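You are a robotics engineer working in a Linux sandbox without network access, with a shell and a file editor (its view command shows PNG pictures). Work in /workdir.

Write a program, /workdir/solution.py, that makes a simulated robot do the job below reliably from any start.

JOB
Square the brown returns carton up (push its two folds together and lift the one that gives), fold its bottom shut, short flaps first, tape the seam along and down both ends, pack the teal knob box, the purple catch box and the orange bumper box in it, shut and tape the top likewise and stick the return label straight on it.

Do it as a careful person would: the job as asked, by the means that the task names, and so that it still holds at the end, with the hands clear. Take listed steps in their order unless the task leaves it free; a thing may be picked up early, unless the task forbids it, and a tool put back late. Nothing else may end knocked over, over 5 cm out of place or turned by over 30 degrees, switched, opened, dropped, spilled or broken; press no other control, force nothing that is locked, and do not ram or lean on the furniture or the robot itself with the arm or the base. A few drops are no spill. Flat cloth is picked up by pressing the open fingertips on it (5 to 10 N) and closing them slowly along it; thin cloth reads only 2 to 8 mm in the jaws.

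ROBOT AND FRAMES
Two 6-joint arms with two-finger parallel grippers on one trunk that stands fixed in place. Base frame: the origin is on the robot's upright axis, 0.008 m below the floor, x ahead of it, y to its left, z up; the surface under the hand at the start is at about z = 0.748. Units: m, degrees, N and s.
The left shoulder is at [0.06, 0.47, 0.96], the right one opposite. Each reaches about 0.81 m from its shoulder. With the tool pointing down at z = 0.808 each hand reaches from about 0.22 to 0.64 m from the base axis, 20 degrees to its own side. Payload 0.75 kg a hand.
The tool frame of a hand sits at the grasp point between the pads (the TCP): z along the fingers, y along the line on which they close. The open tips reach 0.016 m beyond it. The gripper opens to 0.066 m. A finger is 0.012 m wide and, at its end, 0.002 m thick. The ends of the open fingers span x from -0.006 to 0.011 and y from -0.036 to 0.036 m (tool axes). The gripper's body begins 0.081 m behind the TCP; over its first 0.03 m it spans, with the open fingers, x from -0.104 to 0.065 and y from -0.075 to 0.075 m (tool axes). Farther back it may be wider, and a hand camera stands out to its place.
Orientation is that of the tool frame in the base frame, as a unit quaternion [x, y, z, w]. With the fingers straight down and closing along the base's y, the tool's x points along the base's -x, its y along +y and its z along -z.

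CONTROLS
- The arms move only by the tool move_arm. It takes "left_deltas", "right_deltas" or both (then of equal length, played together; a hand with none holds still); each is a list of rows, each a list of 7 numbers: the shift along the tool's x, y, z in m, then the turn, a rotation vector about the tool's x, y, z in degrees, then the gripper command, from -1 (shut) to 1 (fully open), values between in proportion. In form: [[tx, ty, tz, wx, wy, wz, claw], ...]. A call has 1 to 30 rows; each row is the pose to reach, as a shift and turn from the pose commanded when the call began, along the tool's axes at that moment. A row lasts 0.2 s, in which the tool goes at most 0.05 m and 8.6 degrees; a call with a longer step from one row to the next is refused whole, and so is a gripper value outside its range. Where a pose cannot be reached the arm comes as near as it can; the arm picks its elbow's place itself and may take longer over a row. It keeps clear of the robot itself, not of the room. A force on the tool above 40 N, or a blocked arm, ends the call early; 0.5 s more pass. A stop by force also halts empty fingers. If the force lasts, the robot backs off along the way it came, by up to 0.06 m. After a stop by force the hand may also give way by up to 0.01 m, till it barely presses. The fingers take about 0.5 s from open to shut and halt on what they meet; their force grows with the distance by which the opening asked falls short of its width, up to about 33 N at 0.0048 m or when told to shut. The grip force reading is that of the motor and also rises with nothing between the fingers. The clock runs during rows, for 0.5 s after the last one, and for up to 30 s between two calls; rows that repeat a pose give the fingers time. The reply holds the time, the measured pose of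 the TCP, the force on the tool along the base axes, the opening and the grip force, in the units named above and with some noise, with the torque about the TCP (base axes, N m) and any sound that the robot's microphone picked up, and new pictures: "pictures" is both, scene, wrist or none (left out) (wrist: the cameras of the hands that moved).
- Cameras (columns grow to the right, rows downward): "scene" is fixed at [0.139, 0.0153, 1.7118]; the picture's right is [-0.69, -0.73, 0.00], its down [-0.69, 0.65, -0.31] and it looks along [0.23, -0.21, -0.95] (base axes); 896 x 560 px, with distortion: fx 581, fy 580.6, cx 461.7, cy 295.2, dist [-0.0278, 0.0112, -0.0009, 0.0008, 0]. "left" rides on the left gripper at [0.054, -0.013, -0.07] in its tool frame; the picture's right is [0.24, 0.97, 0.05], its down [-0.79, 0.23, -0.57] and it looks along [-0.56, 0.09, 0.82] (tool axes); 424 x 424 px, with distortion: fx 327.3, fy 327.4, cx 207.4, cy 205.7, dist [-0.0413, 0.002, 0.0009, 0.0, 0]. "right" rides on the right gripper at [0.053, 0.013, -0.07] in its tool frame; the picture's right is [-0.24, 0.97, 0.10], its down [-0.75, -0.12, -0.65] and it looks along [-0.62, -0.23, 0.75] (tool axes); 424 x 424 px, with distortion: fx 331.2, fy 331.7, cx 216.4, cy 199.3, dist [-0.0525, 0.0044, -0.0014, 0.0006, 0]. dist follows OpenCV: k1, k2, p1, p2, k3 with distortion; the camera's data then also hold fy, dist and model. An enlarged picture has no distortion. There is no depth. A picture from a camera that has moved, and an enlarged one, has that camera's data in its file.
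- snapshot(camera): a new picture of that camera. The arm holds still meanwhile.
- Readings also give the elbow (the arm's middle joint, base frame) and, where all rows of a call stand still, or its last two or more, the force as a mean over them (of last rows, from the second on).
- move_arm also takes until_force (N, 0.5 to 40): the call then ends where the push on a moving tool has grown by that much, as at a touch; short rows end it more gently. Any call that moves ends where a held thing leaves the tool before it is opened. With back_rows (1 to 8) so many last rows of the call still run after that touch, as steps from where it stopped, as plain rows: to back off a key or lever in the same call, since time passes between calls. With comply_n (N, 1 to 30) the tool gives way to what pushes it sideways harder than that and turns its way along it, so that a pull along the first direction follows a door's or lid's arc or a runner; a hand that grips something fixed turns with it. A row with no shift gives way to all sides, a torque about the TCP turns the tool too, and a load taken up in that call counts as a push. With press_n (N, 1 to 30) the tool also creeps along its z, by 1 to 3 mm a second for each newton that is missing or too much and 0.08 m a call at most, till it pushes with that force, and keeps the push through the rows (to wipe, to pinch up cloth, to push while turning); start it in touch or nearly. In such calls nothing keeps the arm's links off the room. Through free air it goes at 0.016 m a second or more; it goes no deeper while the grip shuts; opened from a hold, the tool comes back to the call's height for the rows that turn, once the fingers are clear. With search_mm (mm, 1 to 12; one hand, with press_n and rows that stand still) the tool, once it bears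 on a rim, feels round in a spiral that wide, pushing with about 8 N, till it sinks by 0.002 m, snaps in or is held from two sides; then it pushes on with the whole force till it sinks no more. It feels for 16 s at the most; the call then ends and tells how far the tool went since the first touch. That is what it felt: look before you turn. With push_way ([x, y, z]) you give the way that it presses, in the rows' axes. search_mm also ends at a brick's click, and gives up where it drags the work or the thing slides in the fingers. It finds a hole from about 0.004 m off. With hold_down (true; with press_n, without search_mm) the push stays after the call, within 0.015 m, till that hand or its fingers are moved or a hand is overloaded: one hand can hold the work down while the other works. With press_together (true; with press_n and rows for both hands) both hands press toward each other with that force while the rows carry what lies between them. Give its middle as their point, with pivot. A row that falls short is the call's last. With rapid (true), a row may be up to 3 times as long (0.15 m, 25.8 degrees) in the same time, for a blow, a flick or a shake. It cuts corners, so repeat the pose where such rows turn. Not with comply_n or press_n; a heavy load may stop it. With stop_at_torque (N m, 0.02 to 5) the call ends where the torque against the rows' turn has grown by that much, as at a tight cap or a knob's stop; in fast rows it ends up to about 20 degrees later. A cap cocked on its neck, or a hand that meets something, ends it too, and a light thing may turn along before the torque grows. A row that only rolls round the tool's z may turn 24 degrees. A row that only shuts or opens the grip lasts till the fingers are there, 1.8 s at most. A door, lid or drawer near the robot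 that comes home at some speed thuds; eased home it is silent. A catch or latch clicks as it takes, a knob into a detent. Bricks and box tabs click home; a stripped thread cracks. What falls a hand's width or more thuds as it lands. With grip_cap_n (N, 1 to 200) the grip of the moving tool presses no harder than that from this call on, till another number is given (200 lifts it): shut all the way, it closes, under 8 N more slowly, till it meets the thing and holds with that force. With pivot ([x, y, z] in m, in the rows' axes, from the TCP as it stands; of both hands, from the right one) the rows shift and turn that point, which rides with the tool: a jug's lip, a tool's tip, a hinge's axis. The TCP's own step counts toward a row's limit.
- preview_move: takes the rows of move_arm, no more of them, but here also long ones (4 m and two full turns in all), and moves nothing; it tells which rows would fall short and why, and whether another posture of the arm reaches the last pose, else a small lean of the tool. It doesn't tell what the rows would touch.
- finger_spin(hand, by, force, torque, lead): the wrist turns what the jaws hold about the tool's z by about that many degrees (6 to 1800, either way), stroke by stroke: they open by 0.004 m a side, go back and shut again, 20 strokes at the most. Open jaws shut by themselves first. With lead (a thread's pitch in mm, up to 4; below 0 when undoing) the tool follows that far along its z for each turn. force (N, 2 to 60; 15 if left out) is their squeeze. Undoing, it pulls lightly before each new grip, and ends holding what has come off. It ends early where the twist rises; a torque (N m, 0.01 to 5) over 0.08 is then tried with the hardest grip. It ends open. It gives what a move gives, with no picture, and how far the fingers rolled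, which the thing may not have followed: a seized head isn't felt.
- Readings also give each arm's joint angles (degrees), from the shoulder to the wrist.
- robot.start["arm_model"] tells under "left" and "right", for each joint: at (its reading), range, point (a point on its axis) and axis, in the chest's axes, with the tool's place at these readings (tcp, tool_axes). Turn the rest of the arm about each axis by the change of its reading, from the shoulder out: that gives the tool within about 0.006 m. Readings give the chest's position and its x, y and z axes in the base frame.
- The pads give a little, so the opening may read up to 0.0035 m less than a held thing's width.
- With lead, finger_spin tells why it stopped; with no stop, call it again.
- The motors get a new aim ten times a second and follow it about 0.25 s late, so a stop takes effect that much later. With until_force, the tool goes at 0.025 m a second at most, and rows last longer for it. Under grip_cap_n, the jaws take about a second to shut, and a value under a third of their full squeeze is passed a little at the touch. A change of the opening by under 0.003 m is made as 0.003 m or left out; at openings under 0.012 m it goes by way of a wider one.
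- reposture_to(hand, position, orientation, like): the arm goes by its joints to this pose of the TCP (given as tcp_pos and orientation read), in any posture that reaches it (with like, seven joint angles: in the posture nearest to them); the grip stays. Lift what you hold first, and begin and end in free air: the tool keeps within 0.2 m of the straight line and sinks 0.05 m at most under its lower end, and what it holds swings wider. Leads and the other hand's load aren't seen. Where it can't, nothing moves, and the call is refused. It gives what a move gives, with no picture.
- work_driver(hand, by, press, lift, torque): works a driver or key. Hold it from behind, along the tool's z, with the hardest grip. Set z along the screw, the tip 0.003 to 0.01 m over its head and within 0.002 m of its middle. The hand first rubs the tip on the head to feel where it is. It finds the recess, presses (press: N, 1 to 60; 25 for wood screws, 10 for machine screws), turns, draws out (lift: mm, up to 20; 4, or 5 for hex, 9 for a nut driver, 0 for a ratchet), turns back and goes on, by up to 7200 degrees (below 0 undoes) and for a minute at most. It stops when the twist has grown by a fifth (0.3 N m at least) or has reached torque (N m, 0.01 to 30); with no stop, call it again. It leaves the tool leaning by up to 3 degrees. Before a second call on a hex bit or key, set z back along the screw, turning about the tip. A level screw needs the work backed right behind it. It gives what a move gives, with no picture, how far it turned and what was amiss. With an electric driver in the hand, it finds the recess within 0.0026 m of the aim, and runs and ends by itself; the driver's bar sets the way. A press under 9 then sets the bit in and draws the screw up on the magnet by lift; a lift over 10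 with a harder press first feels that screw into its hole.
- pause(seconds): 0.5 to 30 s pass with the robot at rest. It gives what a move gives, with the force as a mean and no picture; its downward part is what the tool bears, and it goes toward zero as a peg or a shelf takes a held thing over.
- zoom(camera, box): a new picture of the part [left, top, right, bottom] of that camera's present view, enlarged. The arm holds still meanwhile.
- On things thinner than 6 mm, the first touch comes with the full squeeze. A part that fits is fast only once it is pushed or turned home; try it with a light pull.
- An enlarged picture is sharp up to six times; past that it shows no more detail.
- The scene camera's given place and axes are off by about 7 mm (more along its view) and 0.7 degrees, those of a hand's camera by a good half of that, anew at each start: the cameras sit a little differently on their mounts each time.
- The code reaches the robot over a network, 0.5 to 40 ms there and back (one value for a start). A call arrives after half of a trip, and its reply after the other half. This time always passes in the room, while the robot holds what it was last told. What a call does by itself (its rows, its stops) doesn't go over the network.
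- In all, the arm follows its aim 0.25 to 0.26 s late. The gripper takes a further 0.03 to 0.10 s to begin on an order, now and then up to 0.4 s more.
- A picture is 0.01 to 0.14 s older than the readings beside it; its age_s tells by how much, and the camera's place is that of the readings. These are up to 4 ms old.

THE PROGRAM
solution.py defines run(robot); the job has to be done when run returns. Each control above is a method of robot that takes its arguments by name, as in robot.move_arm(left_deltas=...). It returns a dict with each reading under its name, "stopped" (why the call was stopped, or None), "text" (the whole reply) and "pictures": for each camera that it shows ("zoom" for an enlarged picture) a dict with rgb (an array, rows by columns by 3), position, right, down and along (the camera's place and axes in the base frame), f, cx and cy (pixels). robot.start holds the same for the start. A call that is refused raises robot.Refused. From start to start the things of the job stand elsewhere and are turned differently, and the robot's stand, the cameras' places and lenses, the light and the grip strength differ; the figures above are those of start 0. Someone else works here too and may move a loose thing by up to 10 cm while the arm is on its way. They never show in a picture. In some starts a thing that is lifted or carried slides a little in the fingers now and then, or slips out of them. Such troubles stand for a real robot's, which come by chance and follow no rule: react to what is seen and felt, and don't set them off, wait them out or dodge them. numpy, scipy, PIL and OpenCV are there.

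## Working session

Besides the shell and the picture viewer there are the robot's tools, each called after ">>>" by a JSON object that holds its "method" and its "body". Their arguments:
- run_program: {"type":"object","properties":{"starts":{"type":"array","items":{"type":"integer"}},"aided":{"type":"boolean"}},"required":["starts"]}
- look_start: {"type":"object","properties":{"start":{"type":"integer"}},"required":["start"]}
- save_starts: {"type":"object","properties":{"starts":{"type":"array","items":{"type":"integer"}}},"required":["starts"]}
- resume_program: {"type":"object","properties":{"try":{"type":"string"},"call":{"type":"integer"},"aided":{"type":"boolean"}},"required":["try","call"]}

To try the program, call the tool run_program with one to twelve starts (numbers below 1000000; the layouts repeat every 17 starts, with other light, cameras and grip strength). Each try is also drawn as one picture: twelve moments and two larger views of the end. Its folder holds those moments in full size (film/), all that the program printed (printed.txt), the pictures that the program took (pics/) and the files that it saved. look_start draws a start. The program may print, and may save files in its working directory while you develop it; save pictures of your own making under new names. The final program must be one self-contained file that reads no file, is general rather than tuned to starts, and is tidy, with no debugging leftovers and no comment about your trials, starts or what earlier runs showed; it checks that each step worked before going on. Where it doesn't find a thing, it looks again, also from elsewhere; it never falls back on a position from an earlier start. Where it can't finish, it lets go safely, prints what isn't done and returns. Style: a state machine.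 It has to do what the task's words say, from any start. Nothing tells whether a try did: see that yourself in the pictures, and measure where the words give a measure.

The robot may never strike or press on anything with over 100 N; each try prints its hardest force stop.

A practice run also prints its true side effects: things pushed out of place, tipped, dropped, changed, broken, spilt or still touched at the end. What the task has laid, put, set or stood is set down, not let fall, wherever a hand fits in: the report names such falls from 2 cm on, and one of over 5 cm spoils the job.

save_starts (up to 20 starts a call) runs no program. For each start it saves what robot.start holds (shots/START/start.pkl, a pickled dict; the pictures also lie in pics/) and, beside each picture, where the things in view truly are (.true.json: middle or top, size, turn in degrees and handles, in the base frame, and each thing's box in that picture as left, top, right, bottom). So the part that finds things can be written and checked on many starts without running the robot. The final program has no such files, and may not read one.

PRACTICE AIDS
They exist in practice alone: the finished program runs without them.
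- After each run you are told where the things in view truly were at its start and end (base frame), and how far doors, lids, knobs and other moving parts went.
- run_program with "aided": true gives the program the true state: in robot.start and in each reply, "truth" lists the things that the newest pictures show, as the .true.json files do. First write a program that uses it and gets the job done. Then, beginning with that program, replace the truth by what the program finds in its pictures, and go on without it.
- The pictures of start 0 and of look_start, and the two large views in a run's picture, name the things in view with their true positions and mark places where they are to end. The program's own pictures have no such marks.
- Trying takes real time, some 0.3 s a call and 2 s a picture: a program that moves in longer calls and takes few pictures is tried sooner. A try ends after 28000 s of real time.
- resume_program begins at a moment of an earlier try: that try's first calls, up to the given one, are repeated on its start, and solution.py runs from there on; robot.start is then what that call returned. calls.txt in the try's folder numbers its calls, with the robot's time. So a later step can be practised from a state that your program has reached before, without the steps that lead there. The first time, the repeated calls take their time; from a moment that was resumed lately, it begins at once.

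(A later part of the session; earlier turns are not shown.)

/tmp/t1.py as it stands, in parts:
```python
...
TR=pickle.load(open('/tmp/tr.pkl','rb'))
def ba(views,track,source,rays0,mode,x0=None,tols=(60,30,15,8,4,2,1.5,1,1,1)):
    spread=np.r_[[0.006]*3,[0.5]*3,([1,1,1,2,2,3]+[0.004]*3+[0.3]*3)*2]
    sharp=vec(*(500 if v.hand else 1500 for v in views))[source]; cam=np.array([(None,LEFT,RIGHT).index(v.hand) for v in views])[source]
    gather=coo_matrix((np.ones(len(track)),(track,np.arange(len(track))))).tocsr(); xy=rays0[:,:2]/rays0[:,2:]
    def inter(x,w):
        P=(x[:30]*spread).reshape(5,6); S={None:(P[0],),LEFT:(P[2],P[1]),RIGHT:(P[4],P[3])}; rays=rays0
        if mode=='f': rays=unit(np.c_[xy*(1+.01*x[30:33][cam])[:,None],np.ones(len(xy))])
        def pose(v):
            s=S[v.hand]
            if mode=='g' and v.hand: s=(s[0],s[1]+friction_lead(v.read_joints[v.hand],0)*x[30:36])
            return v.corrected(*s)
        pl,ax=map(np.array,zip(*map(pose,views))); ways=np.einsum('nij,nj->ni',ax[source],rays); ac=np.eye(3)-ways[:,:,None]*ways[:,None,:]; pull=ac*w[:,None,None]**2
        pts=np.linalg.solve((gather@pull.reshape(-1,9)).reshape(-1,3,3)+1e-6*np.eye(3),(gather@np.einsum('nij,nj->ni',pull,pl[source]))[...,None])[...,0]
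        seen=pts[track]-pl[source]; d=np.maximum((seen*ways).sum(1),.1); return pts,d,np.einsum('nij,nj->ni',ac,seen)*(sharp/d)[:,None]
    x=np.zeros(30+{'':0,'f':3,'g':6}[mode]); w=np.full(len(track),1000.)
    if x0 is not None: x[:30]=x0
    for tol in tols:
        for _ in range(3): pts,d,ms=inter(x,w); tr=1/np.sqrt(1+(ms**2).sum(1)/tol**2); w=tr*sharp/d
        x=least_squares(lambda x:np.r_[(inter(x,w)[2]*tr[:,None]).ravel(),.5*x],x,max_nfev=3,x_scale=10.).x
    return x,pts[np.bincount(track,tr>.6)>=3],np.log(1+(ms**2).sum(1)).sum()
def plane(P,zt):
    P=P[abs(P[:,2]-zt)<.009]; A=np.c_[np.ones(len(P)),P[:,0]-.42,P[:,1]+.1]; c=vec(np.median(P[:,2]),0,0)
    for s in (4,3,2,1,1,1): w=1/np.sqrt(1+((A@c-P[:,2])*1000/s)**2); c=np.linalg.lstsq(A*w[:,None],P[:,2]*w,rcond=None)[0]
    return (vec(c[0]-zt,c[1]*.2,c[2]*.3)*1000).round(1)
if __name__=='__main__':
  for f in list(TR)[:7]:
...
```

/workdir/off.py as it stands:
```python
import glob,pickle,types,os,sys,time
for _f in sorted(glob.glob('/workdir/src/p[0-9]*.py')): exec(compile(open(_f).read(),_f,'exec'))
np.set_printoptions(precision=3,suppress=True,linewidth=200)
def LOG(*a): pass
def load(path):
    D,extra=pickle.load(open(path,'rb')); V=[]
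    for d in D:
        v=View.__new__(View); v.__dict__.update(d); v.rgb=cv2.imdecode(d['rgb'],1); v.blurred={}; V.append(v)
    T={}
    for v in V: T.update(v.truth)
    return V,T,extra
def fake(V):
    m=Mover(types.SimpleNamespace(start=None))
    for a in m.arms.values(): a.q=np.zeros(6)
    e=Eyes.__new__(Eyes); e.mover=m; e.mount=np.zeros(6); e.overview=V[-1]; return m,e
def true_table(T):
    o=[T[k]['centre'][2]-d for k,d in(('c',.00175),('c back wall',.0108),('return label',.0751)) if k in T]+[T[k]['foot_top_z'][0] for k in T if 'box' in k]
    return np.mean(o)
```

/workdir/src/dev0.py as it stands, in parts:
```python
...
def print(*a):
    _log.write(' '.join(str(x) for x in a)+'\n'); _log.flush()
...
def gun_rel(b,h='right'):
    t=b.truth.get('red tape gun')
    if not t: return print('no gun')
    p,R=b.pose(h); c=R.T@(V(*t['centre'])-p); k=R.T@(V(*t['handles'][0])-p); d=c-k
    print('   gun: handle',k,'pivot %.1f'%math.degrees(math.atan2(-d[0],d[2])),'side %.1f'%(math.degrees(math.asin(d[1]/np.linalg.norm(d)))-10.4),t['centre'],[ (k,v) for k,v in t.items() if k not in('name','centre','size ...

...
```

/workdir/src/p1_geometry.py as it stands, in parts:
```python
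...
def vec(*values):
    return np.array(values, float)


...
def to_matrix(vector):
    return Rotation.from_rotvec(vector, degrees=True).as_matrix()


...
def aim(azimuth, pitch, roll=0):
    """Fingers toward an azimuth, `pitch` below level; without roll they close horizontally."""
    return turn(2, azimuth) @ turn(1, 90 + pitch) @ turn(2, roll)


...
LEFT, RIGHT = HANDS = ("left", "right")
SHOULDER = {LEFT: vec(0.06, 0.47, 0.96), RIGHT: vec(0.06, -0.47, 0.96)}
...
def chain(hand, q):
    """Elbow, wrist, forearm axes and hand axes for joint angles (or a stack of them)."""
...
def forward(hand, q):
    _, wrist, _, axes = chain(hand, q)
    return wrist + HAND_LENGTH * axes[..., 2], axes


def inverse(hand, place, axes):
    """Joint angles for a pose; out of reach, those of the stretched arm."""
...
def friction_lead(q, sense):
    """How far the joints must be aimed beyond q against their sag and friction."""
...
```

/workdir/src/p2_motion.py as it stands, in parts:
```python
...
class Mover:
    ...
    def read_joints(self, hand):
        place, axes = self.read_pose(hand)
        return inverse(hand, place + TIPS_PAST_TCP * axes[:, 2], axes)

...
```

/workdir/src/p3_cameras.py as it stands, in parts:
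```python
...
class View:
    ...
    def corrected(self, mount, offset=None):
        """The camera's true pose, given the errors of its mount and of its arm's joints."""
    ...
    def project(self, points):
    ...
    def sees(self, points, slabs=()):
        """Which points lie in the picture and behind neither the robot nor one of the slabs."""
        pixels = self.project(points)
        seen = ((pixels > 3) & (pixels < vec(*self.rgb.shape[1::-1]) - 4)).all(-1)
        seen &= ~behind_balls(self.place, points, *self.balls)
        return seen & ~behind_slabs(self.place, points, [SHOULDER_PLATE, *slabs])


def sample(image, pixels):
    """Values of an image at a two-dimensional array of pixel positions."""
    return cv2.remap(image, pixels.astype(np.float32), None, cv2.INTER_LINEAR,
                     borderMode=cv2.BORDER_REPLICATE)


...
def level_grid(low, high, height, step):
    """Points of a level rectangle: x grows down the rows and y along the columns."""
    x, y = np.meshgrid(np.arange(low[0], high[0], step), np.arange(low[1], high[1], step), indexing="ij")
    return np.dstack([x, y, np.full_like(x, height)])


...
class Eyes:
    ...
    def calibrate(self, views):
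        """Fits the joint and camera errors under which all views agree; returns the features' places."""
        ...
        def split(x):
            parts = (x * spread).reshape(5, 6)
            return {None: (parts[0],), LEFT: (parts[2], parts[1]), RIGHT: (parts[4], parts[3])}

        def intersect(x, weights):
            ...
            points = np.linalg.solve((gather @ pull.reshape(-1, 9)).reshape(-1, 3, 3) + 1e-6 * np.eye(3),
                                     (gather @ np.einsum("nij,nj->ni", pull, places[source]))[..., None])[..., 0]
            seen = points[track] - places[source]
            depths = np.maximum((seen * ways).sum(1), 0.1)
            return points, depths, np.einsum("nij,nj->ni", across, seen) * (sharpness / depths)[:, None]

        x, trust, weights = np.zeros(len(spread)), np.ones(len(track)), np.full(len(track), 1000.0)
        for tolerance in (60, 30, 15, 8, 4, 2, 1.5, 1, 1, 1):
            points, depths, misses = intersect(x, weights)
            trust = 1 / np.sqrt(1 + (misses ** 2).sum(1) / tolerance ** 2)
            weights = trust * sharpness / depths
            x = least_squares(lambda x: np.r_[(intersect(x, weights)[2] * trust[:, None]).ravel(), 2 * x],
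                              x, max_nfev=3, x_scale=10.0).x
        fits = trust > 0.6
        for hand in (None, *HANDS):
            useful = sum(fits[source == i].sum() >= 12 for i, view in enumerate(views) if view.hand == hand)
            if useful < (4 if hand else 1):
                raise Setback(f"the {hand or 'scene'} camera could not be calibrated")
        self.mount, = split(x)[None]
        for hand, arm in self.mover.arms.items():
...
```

View /workdir/v/a.jpg

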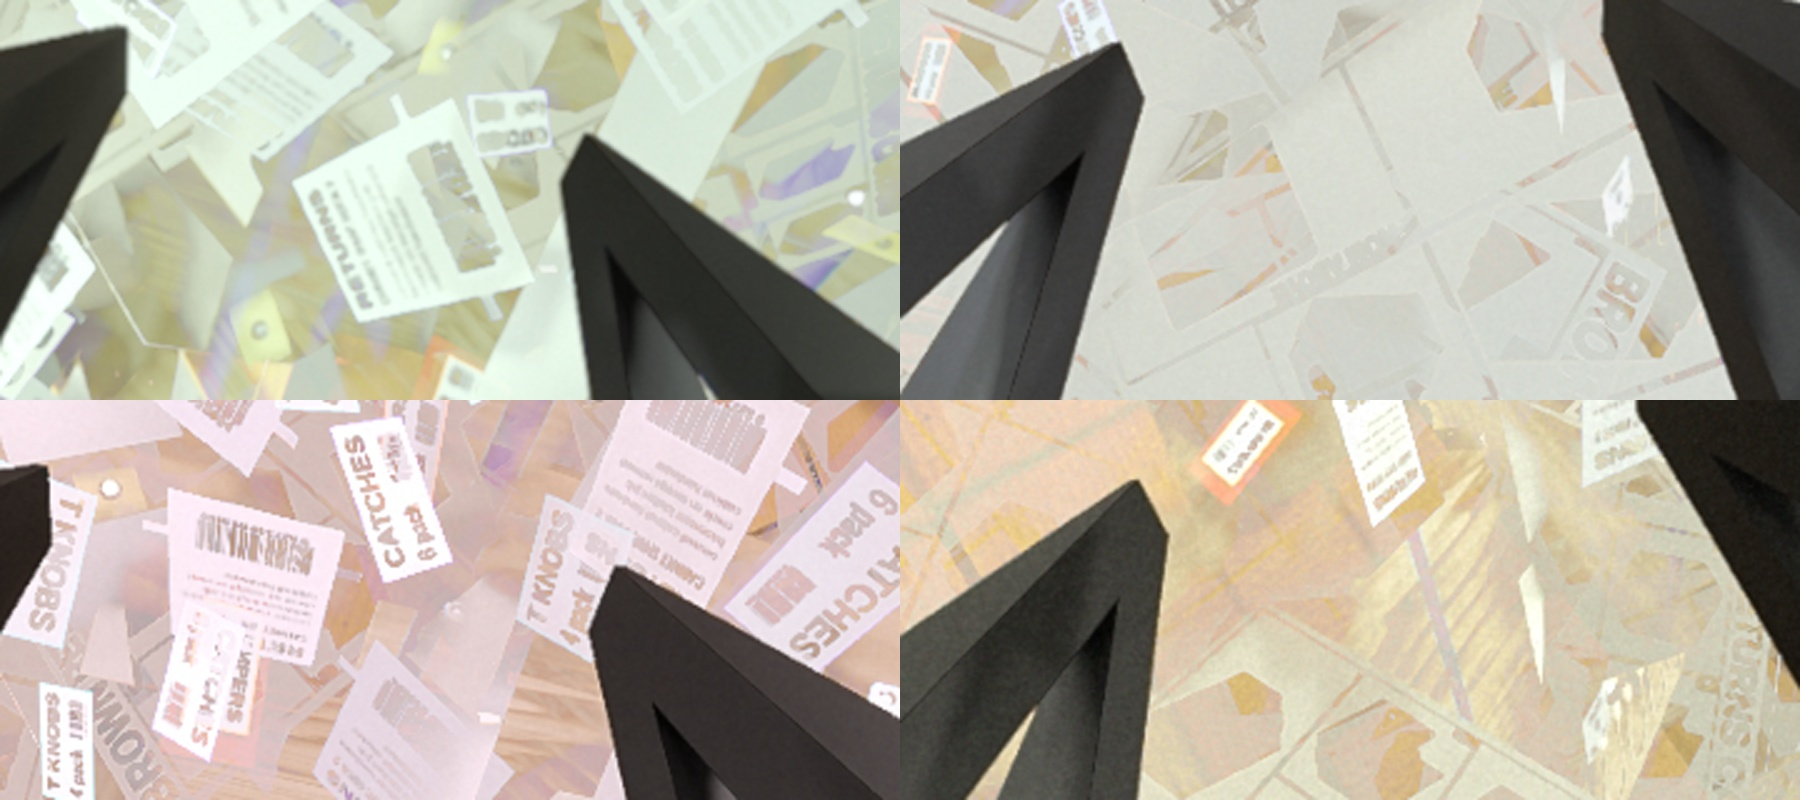

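```bash
cd /workdir; export OMP_NUM_THREADS=1 OPENBLAS_NUM_THREADS=1; cat > /tmp/t2.py <<'E'
s=open('/tmp/t1.py').read()
s=s.replace("            return v.corrected(*s)","""            p,R=v.corrected(*s)
            if v.hand:
                k=HANDS.index(v.hand)
                if mode=='b': p=p+x[30:33]*.004*(k-.5)
                if mode=='t': W=to_matrix(vec(*x[30+2*k:32+2*k],0)*.5); p=SHOULDER[v.hand]+W@(p-SHOULDER[v.hand]); R=W@R
                if mode=='l': e,w_,_,_=chain(v.hand,v.read_joints[v.hand]); p=p+(e-SHOULDER[v.hand])*.01*x[30+2*k]+(w_-e)*.01*x[31+2*k]
            return p,R""").replace("'g':6}","'g':6,'b':3,'t':4,'l':4}")
exec(s[:s.index("if __name__")])
def corners(V,h):
    vs=[v for v in V if v.hand==h]; v=vs[0]; g=np.max([x.rgb for x in vs],0).max(2); g=cv2.resize(g,None,fx=4,fy=4,interpolation=cv2.INTER_CUBIC)
    m=(g<135).astype(np.uint8); cs=sorted(cv2.findContours(m,cv2.RETR_EXTERNAL,cv2.CHAIN_APPROX_NONE)[0],key=cv2.contourArea)[-2:]
    C=np.vstack([cv2.approxPolyDP(c,5,True)[:,0] for c in cs]); return (C+.5)/4-.5
out={}
for f in TR:
    V,T,_=load(f); zt=true_table(T); x,P,c=ba(V,*TR[f],''); o=[f[9:17],round(c),plane(P,zt)[0]]; out[f]=x
    for mode in ('btl' if abs(o[2])>1.5 else ''):
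        y,P,c=ba(V,*TR[f],mode,x,(2,1,1)); o+=[mode,round(c),plane(P,zt)[0],y[30:].round(1)]
    print(*o)
    S=(x*np.r_[[0.006]*3,[0.5]*3,([1,1,1,2,2,3]+[0.004]*3+[0.3]*3)*2]).reshape(5,6)
    for k,h in enumerate(HANDS):
        v=[v for v in V if v.hand==h][0]; C=corners(V,h); p,R=forward(h,v.read_joints[h]); M=np.array([(a,b,0) for a in(-.006,.006) for b in(-.033,.033)])
        def pr(d): v.place,v.axes=v.corrected(S[2+2*k]+np.r_[d*.001,0,0,0],np.zeros(6)); return v.project(p+M@R.T)
        c=C[np.linalg.norm(pr(np.zeros(3))[:,None]-C,axis=2).argmin(1)]; r=least_squares(lambda d:(pr(d)-c).ravel(),np.zeros(3))
        print('    ',h[0],(S[2+2*k][:3]*1000).round(1),S[2+2*k][3:].round(1),'fingers',r.x.round(1),round(r.cost,1),'off',S[1+2*k].round(1))
E
time python3 /tmp/t2.py
```

```text
start102 624 0.1
     l [ 2.7  1.  -2.3] [-0.3  0.3 -0. ] fingers [-3.3  0.   0.5] 12.9 off [-0.1 -0.2  0.1 -0.7 -0.6 -2.1]
     r [ 1.6 -0.2 -1.7] [-0.2 -0.   0. ] fingers [-3.4  0.6  0.1] 7.7 off [-0.1  0.1 -0.2 -0.5  0.5  0.7]
start103 879 3.1 b 867 2.6 [ 0.8  0.7 -0.1] t 859 3.2 [ 0.2 -0.8 -0.1  0.8] l 856 0.9 [-0.   0.3  0.3  1. ]
     l [-1.5  4.1  5.2] [-0.1 -0.3  0. ] fingers [-2.9 -0.1 -0.6] 17.6 off [-1.6 -0.1  0.1  3.6 -1.1  3. ]
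     r [-1.5  0.2  2.4] [-0.7 -0.   0. ] fingers [-2.4 -0.5  0.6] 12.5 off [ 0.1 -0.  -0.1 -1.4  1.4 -0.4]
start12/ 610 0.5
     l [ 0.1 -1.5 -4.2] [0.2 0.2 0. ] fingers [-4.2  0.4  1.8] 17.2 off [ 0.7 -0.1  0.3 -2.   1.1  2.1]
     r [0.9 6.6 5.5] [ 0.3  0.2 -0. ] fingers [-3.1 -0.7  0.3] 24.9 off [ 0.8  0.6 -0.7 -2.4  1.7 -1.1]
start15/ 986 -1.6 b 979 -1.9 [ 0.3  0.4 -0.1] t 975 1.3 [-0.  -1.3 -0.2 -0.4] l 970 -3.2 [-0.2  0.2  0.3  0.7]
     l [ 6.  -1.2 -0.9] [ 0.1 -0.1  0. ] fingers [-2.9  0.2 -1. ] 16.8 off [-1.4  0.5  0.1  2.  -2.8  0.5]
     r [-0.3  4.3 -3. ] [-0.4  0.1 -0. ] fingers [-3.2 -1.4 -0.2] 12.9 off [-0.3  0.7 -0.5 -1.8  1.7 -0.6]
start3/l 670 -0.4
     l [ 3.3  2.4 -5.2] [-0.2 -0.  -0. ] fingers [-3.1 -0.   0.4] 13.7 off [-1.7  1.  -1.1  3.5 -0.8  1.2]
     r [ 4.1  1.1 -5.2] [ 0.  -0.7  0.1] fingers [-3.7 -0.3  0.6] 21.8 off [ 0.2  0.1  0.6 -1.7 -0.8  5.2]
start36/ 584 2.9 b 575 3.0 [-0.1  0.4  0.2] t 578 2.4 [ 0.1 -0.1  0.2  0.4] l 575 2.3 [0.2 0.1 0.3 0.2]
     l [ 2.2  2.1 -8.1] [-0.   0.6 -0. ] fingers [-3.5  0.1  0.9] 16.6 off [-0.3 -0.1 -0.1  1.5  1.3 -1.4]
     r [1.4 3.9 0.4] [0.1 0.  0. ] fingers [-3.1 -0.3  0.6] 9.6 off [ 0.5 -0.1 -0.1 -0.8  0.6  2. ]
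start4/l 676 0.3
     l [ 0.5 -0.7 -0.3] [ 0.4  0.2 -0. ] fingers [-3.3  0.2  0.8] 19.0 off [ 0.9 -0.3  0.6 -0.   0.3 -0.8]
     r [ 2.9  2.6 -4.8] [-0.1  0.2 -0. ] fingers [-2.5 -1.1 -1.1] 16.0 off [ 2.1  0.5 -0.7 -3.4 -2.2 -1.3]
start44/ 651 -0.9
     l [-5.4  2.8 -0.8] [-0.2 -0.1  0.1] fingers [-3.   0.5  0.5] 16.1 off [-0.2 -0.1  0.3  0.  -2.1  2.9]
     r [0.5 2.2 1. ] [ 0.1  0.2 -0. ] fingers [-3.2  0.2  0.1] 18.6 off [-0.7  0.3 -0.2  1.3 -0.2 -1. ]
start5/l 670 2.4 b 639 2.3 [-1.  -1.1 -0.1] t 626 1.8 [ 0.1  1.6 -0.5 -0.6] l 627 5.6 [ 0.  -0.9 -0.4 -1.1]
     l [ 0.6 -2.3 -4.5] [-0.2 -0.  -0. ] fingers [-3.2  0.6  0.3] 17.0 off [ 2.2 -0.2 -0.2 -3.7  3.4 -1.4]
     r [-0.3 -0.6  0.8] [-0.3 -0.2  0. ] fingers [-2.8  0.6 -0.9] 16.6 off [ 0.5 -0.2 -0.2  0.1 -0.4 -0.1]
start6/l 812 -0.2
     l [-0.4 -2.4 -3.6] [ 0.1 -0.1 -0. ] fingers [-3.4  0.1  0.7] 13.5 off [-0.2  0.1  0.1  1.9  1.7 -1. ]
     r [-4.  -5.5  9.2] [ 0. -0.  0.] fingers [-3.1  0.5 -0.2] 35.0 off [ 0.9  0.   0.1 -0.9 -0.7  1.9]
start7/l 980 1.8 b 986 1.9 [ 0.5 -0.2 -0. ] t 972 1.0 [ 0.1 -0.4  0.1  0.7] l 983 1.4 [-0.2 -0.1 -0.1  0.2]
     l [-1.   0.8 -5.2] [-0.5  0.   0. ] fingers [-3.1  0.   0.3] 19.1 off [-0.2 -0.2  0.3  0.8  1.1  0.9]
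     r [1.  1.4 0.6] [-0.5 -0.4  0. ] fingers [-2.7 -0.7  0. ] 14.8 off [-0.5 -0.3  0.1  1.6  1.4  3.6]
start9/l 546 -2.1 b 540 -2.3 [ 0.5 -0.5 -0.9] t 538 -0.8 [-0.4 -0.9 -0.2  0.1] l 542 -2.6 [-0.4 -0.1 -0.3  0.2]
     l [ 1.2 -3.   0.2] [-0.3 -0.6  0. ] fingers [-3.1  0.2 -0.2] 13.6 off [ 0.4 -0.   0.7 -2.7 -2.9 -1.7]
     r [-4.7  0.7  5.7] [ 0.4 -0.1  0. ] fingers [-2.6 -0.8  0. ] 9.6 off [-0.4  0.4 -0.2 -0.8  0.9  2.1]
real	0m23.590s
user	0m23.489s
sys	0m0.100s
```

```bash
cd /workdir; export OMP_NUM_THREADS=1 OPENBLAS_NUM_THREADS=1; ls /tmp/t1.py /tmp/tr.pkl; cat > /tmp/t3.py <<'E'
s=open('/tmp/t1.py').read()
s=s.replace("            return v.corrected(*s)","""            if v.hand and mode:
                k=HANDS.index(v.hand); q=v.read_joints[v.hand]; y=x[30+6*k:36+6*k]; vs=[a for a in views if a.hand==v.hand]; i=vs.index(v)
                if mode=='s': d=(q-vs[2].read_joints[v.hand])*.01
                if mode=='G': d=friction_lead(q,0)*vec(1,1,1,4,4,1)
                if mode=='S': d=np.tanh(friction_lead(q,0)*vec(0,0,0,30,30,0))
                if mode=='d': d=np.sign(q-vs[max(i-1,0)].read_joints[v.hand])*.5
                s=(s[0],s[1]+d*y)
            return v.corrected(*s)""").replace("'g':6}","'g':6,'s':12,'G':12,'S':12,'d':12}")
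exec(s[:s.index("if __name__")])
for f in TR:
    V,T,_=load(f); zt=true_table(T); x,P,c=ba(V,*TR[f],''); o=[f[9:17],round(c),plane(P,zt)[0]]
    if abs(o[2])<1.5: continue
    print(*o)
    for mode in 'sGSd':
        y,P,c=ba(V,*TR[f],mode,x,(2,1,1,1)); print('   ',mode,round(c),plane(P,zt)[0],y[30:].round(1))
E
time python3 /tmp/t3.py
```

```text
/tmp/t1.py
/tmp/tr.pkl
start103 879 3.1
    s 842 1.0 [-0.2  0.   0.1  0.  -0.1 -0.1  0.5 -0.   0.1 -0.2 -0.  -0. ]
    G 858 1.0 [-0.   0.1  0.7  0.  -0.   0.   0.   0.3 -0.3 -0.1 -0.1  0. ]
    S 868 2.8 [-0.   0.   0.   0.   0.  -0.   0.  -0.   0.  -0.1 -0.1  0. ]
    d 840 1.8 [-0.  -0.   0.   0.  -0.  -0.  -0.1 -0.  -0.  -0.1 -0.1  0.3]
start15/ 986 -1.6
    s 957 -3.4 [-0.  -0.4 -0.1  0.  -0.1 -0.   0.3  0.2  0.2 -0.2 -0.   0. ]
    G 961 -3.1 [-0.   0.2 -0.8  0.   0.  -0.   0.   0.1 -0.5 -0.1 -0.1  0. ]
    S 981 -1.5 [ 0.  0. -0.  0. -0. -0. -0.  0.  0. -0. -0.  0.]
    d 952 -2.8 [ 0.  -0.1 -0.  -0.  -0.  -0.  -0.   0.  -0.  -0.1 -0.1  0.1]
start36/ 584 2.9
    s 572 2.4 [-0.3 -0.6 -0.2  0.1 -0.2 -0.  -0.1 -0.2 -0.2 -0.  -0.2  0. ]
    G 572 2.8 [ 0.   0.2 -1.   0.1  0.1  0.   0.  -0.  -0.5 -0.  -0.   0. ]
    S 577 2.5 [ 0. -0. -0. -0.  0.  0.  0. -0.  0. -0. -0.  0.]
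    d 567 2.0 [ 0.  -0.1  0.  -0.  -0.   0.1 -0.   0.  -0.  -0.  -0.1  0.1]
start5/l 670 2.4
    s 602 5.0 [ 0.2  0.  -0.1 -0.2  0.2  0.3 -0.3 -0.2 -0.3  0.2 -0.2 -0.1]
    G 628 4.9 [ 0.  -0.2 -1.8 -0.1  0.1  0.  -0.  -0.2  0.6  0.1 -0.   0. ]
    S 649 2.2 [ 0.  -0.   0.  -0.1 -0.  -0.   0.   0.   0.   0.  -0.   0. ]
    d 604 4.5 [ 0.1 -0.  -0.   0.2  0.1  0.2  0.1  0.  -0.   0.2  0.1 -0.2]
start7/l 980 1.8
    s 972 2.5 [-0.2 -0.2 -0.1  0.1 -0.1  0.   0.3  0.2  0.  -0.1  0.1  0. ]
    G 975 1.8 [ 0.  -0.  -0.5  0.   0.1 -0.  -0.  -0.   0.2 -0.  -0.1  0. ]
    S 984 1.7 [-0. -0.  0.  0.  0. -0. -0.  0.  0. -0. -0.  0.]
    d 977 1.8 [ 0.   0.1 -0.  -0.   0.   0.  -0.  -0.   0.  -0.  -0.   0. ]
start9/l 546 -2.1
    s 528 -0.1 [ 0.3  0.6  0.2  0.1  0.2 -0.   0.  -0.2 -0.3 -0.  -0.1 -0. ]
    G 531 -0.7 [-0.  -0.3  1.6  0.1 -0.1  0.  -0.  -0.2 -0.7 -0.1 -0.1  0. ]
    S 538 -1.8 [-0.  -0.  -0.   0.1  0.  -0.   0.   0.  -0.  -0.  -0.   0. ]
    d 534 -1.1 [ 0.1  0.2 -0.1 -0.  -0.  -0.1  0.  -0.  -0.   0.  -0.  -0.1]
real	0m41.018s
user	0m40.261s
sys	0m0.283s
```

```bash
cd /workdir; export OMP_NUM_THREADS=1 OPENBLAS_NUM_THREADS=1; cat runs/048_start5/pics/0*_left.json | tr -d ' \n' | tail -c 420; echo; cat > /tmp/t4.py <<'E'
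s=open('/tmp/t1.py').read()
s=s.replace("def ba(views,track,source,rays0,mode,x0=None,","def ba(views,track,source,rays0,mode,x0=None,zt=None,sel=None,").replace("np.r_[(inter(x,w)[2]*tr[:,None]).ravel(),.5*x]","(lambda I:np.r_[(I[2]*tr[:,None]).ravel(),.5*x,(np.linalg.pinv(np.c_[np.ones(sel.sum()),(I[0][sel,:2]-vec(.42,-.1))*4])@(I[0][sel,2]-zt)*3e4 if zt else [])])(inter(x,w))").replace("return x,pts[np.bincount(track,tr>.6)>=3],","return x,np.where((np.bincount(track,tr>.6)>=3)[:,None],pts,9),")
exec(s[:s.index("if __name__")])
sp=np.r_[[0.006]*3,[0.5]*3,([1,1,1,2,2,3]+[0.004]*3+[0.3]*3)*2]
for f in TR:
    V,T,_=load(f); zt=true_table(T); x,P,c=ba(V,*TR[f],''); dz=plane(P,zt)[0]
    if abs(dz)<1.5: continue
    sel=abs(P[:,2]-zt-dz*.001)<.003; y,P2,c2=ba(V,*TR[f],'',x,zt,sel,(4,2,1,1,1)); k=(P[:,2]<.83)&(P2[:,2]<.83)&(abs(P[:,1]+.05)<.3); d=np.median((P2-P)[k],0)
    a,b=(x*sp).reshape(5,6),(y*sp).reshape(5,6); o=[]
    for h,i,p,R in((LEFT,1,vec(.38,.05,.76),aim(-90,55,-90)),(RIGHT,3,vec(.38,-.3,.76),aim(90,55,90)),(LEFT,1,vec(.35,-.05,.95),aim(-95,10,0)),(RIGHT,3,vec(.33,-.15,.95),aim(58,10,0))):
        q=inverse(h,p,R); o.append(((forward(h,q+b[i])[0]-forward(h,q+a[i])[0]-d)*1000).round(1))
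    print(f[9:17],round(c),round(c2),dz,(d*1000).round(1),*o)
E
time python3 /tmp/t4.py
```

```text
,"down":[0.789,0.5769,0.2113],"along":[0.5571,-0.527,-0.6418],"f":336.7,"cx":219.4,"cy":220.6,"fy":337.2,"dist":[-0.0631,0.0207,-0.0004,0.0003,0],"model":"radial","age_s":0.02}{"position":[0.3051,0.3324,1.0483],"right":[-0.318,0.866,-0.3858],"down":[0.9173,0.3839,0.1054],"along":[0.2394,-0.3204,-0.9165],"f":336.7,"cx":219.4,"cy":220.6,"fy":337.2,"dist":[-0.0631,0.0207,-0.0004,0.0003,0],"model":"radial","age_s":0.037}
start103 879 939 3.1 [ 0.  -0.6 -2.6] [-0.3  0.5  0.3] [-0.5  0.3  0.7] [-0.   0.1  0.1] [0.4 0.7 0.4]
start15/ 986 1094 -1.6 [ 0.2 -0.4  2.5] [-0.   0.   0.3] [ 0.5  0.3 -0.8] [-0.7  0.6  0.4] [ 0.  -0.1 -0.5]
start36/ 584 594 2.9 [ 0.  -0.5 -2.2] [-0.3  0.2 -0.1] [-0.3  0.1  0.4] [ 0.1 -0.2 -0.2] [0.5 0.5 0.2]
start5/l 670 691 2.4 [ 0.1 -0.5 -2.4] [-0.3  0.4 -0. ] [-0.4  0.2  0.7] [ 0.2 -0.1 -0.1] [0.4 0.6 0.6]
start7/l 980 1028 1.8 [-0.6 -0.6 -1.6] [0.  0.4 0.1] [-0.   0.2  0.4] [ 0.1  0.1 -0. ] [ 0.9  0.2 -0. ]
start9/l 546 578 -2.1 [-0.8 -0.1  3.2] [ 0.4 -0.5 -0.3] [ 0.4 -0.1 -1.3] [-0.2  0.1  0. ] [ 0.2 -1.2 -1.6]
real	0m21.303s
user	0m21.106s
sys	0m0.110s
```

```bash
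cd /workdir; export OMP_NUM_THREADS=1 OPENBLAS_NUM_THREADS=1
python3 - <<'E'
s=open('src/p3_cameras.py').read()
s=s.replace("""            points, depths, misses = intersect(x, weights)
            trust = 1 / np.sqrt(1 + (misses ** 2).sum(1) / tolerance ** 2)
            weights = trust * sharpness / depths
""","""            for _ in range(3):
                points, depths, misses = intersect(x, weights)
                trust = 1 / np.sqrt(1 + (misses ** 2).sum(1) / tolerance ** 2)
                weights = trust * sharpness / depths
""").replace(".ravel(), 2 * x]",".ravel(), x]")
open('src/p3_cameras.py','w').write(s)
E
mkdir -p cache; python3 - <<'E'
exec(open('off.py').read())
o=[];g=[]
for f in sorted(glob.glob('runs/04[78]*/look*')):
    V,T,_=load(f); m,e=fake(V); P=e.calibrate(V); n=f.split('start')[1].split('/')[0]
    pickle.dump(([dict(v.__dict__,rgb=cv2.imencode('.png',v.rgb)[1]) for v in V],dict(P=P)),open(f'cache/s{n}.pkl','wb')); zt=true_table(T)
    print(n,[(T[k]['centre'],T[k]['size'],T[k]['yaw'],T[k]['tilt']) for k in('carton leaflet','door leaflet','red tape gun','label feeder') if k in T])
    G=level_grid((.1,-.8),(.8,.4),zt,.002); im=np.zeros(G.shape,np.uint8)
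    for v in V[-3:]: k=v.sees(G); im[k]=sample(v.rgb,v.project(G))[k]
    im[::50]=0; im[:,::50]=0; o.append(cv2.putText(im[::-1,::-1,::-1].copy(),n,(5,25),0,.8,(0,0,255),2))
cv2.imwrite('v/a.jpg',np.vstack([np.hstack(o[i:i+3]) for i in(1,4,7,10)]))
E
```

```text
10 []
102 [([0.675, -0.238, 0.88], [0.42, 0.193, 0.265], -84.0, 0), ([0.535, -0.559, 0.777], [0.307, 0.125, 0.058], 21.0, 0), ([0.554, 0.073, 0.785], [0.12, 0.118, 0.075], -108.0, 0)]
103 [([0.759, -0.251, 0.866], [0.42, 0.193, 0.265], -94.0, 0), ([0.453, -0.522, 0.762], [0.307, 0.125, 0.058], 0.0, 0), ([0.626, 0.063, 0.77], [0.12, 0.118, 0.075], -94.0, 0)]
12 [([0.744, -0.218, 0.874], [0.42, 0.193, 0.265], -90.0, 0), ([0.462, -0.511, 0.771], [0.307, 0.125, 0.058], -8.0, 0), ([0.606, 0.074, 0.779], [0.12, 0.118, 0.075], -84.0, 0)]
15 [([0.661, -0.276, 0.866], [0.42, 0.193, 0.265], -89.0, 0), ([0.639, 0.544, 0.866], [0.42, 0.193, 0.265], -89.0, 0), ([0.386, -0.567, 0.762], [0.307, 0.125, 0.058], 34.0, 0), ([0.5, 0.025, 0.771], [0.12, 0.118, 0.075], -89.0, 0)]
3 [([0.666, -0.268, 0.874], [0.42, 0.193, 0.265], -96.0, 0), ([0.354, -0.466, 0.77], [0.307, 0.125, 0.058], 46.0, 0), ([0.54, 0.079, 0.779], [0.12, 0.118, 0.075], -92.0, 0)]
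36 [([0.687, -0.086, 0.876], [0.42, 0.193, 0.265], -87.0, 0), ([0.47, -0.43, 0.772], [0.307, 0.125, 0.058], 14.0, 0), ([0.527, 0.24, 0.781], [0.12, 0.118, 0.075], -66.0, 0)]
4 [([0.678, -0.2, 0.876], [0.42, 0.193, 0.265], -93.0, 0), ([0.383, -0.411, 0.772], [0.307, 0.125, 0.058], 35.0, 0), ([0.537, 0.203, 0.781], [0.12, 0.118, 0.075], -79.0, 0)]
44 [([0.795, -0.179, 0.879], [0.42, 0.193, 0.265], -89.0, 0), ([0.555, -0.502, 0.776], [0.307, 0.125, 0.058], 8.0, 0), ([0.682, 0.114, 0.784], [0.12, 0.118, 0.075], -89.0, 0)]
5 [([0.721, -0.34, 0.868], [0.42, 0.193, 0.265], -95.0, 0), ([0.438, -0.622, 0.764], [0.307, 0.125, 0.058], 27.0, 0), ([0.612, -0.013, 0.773], [0.12, 0.118, 0.075], -82.0, 0)]
6 [([0.657, -0.272, 0.869], [0.42, 0.193, 0.265], -94.0, 0), ([0.345, -0.519, 0.765], [0.307, 0.125, 0.058], -9.0, 0), ([0.54, 0.051, 0.774], [0.12, 0.118, 0.075], -90.0, 0)]
7 [([0.796, -0.248, 0.869], [0.42, 0.193, 0.265], -95.0, 0), ([0.49, -0.476, 0.765], [0.307, 0.125, 0.058], 43.0, 0), ([0.691, 0.137, 0.774], [0.12, 0.118, 0.075], -98.0, 0)]
9 [([0.643, -0.206, 0.882], [0.42, 0.193, 0.265], -99.0, 0), ([0.388, -0.492, 0.779], [0.307, 0.125, 0.058], 31.0, 0), ([0.587, 0.1, 0.787], [0.12, 0.118, 0.075], -99.0, 0)]
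```

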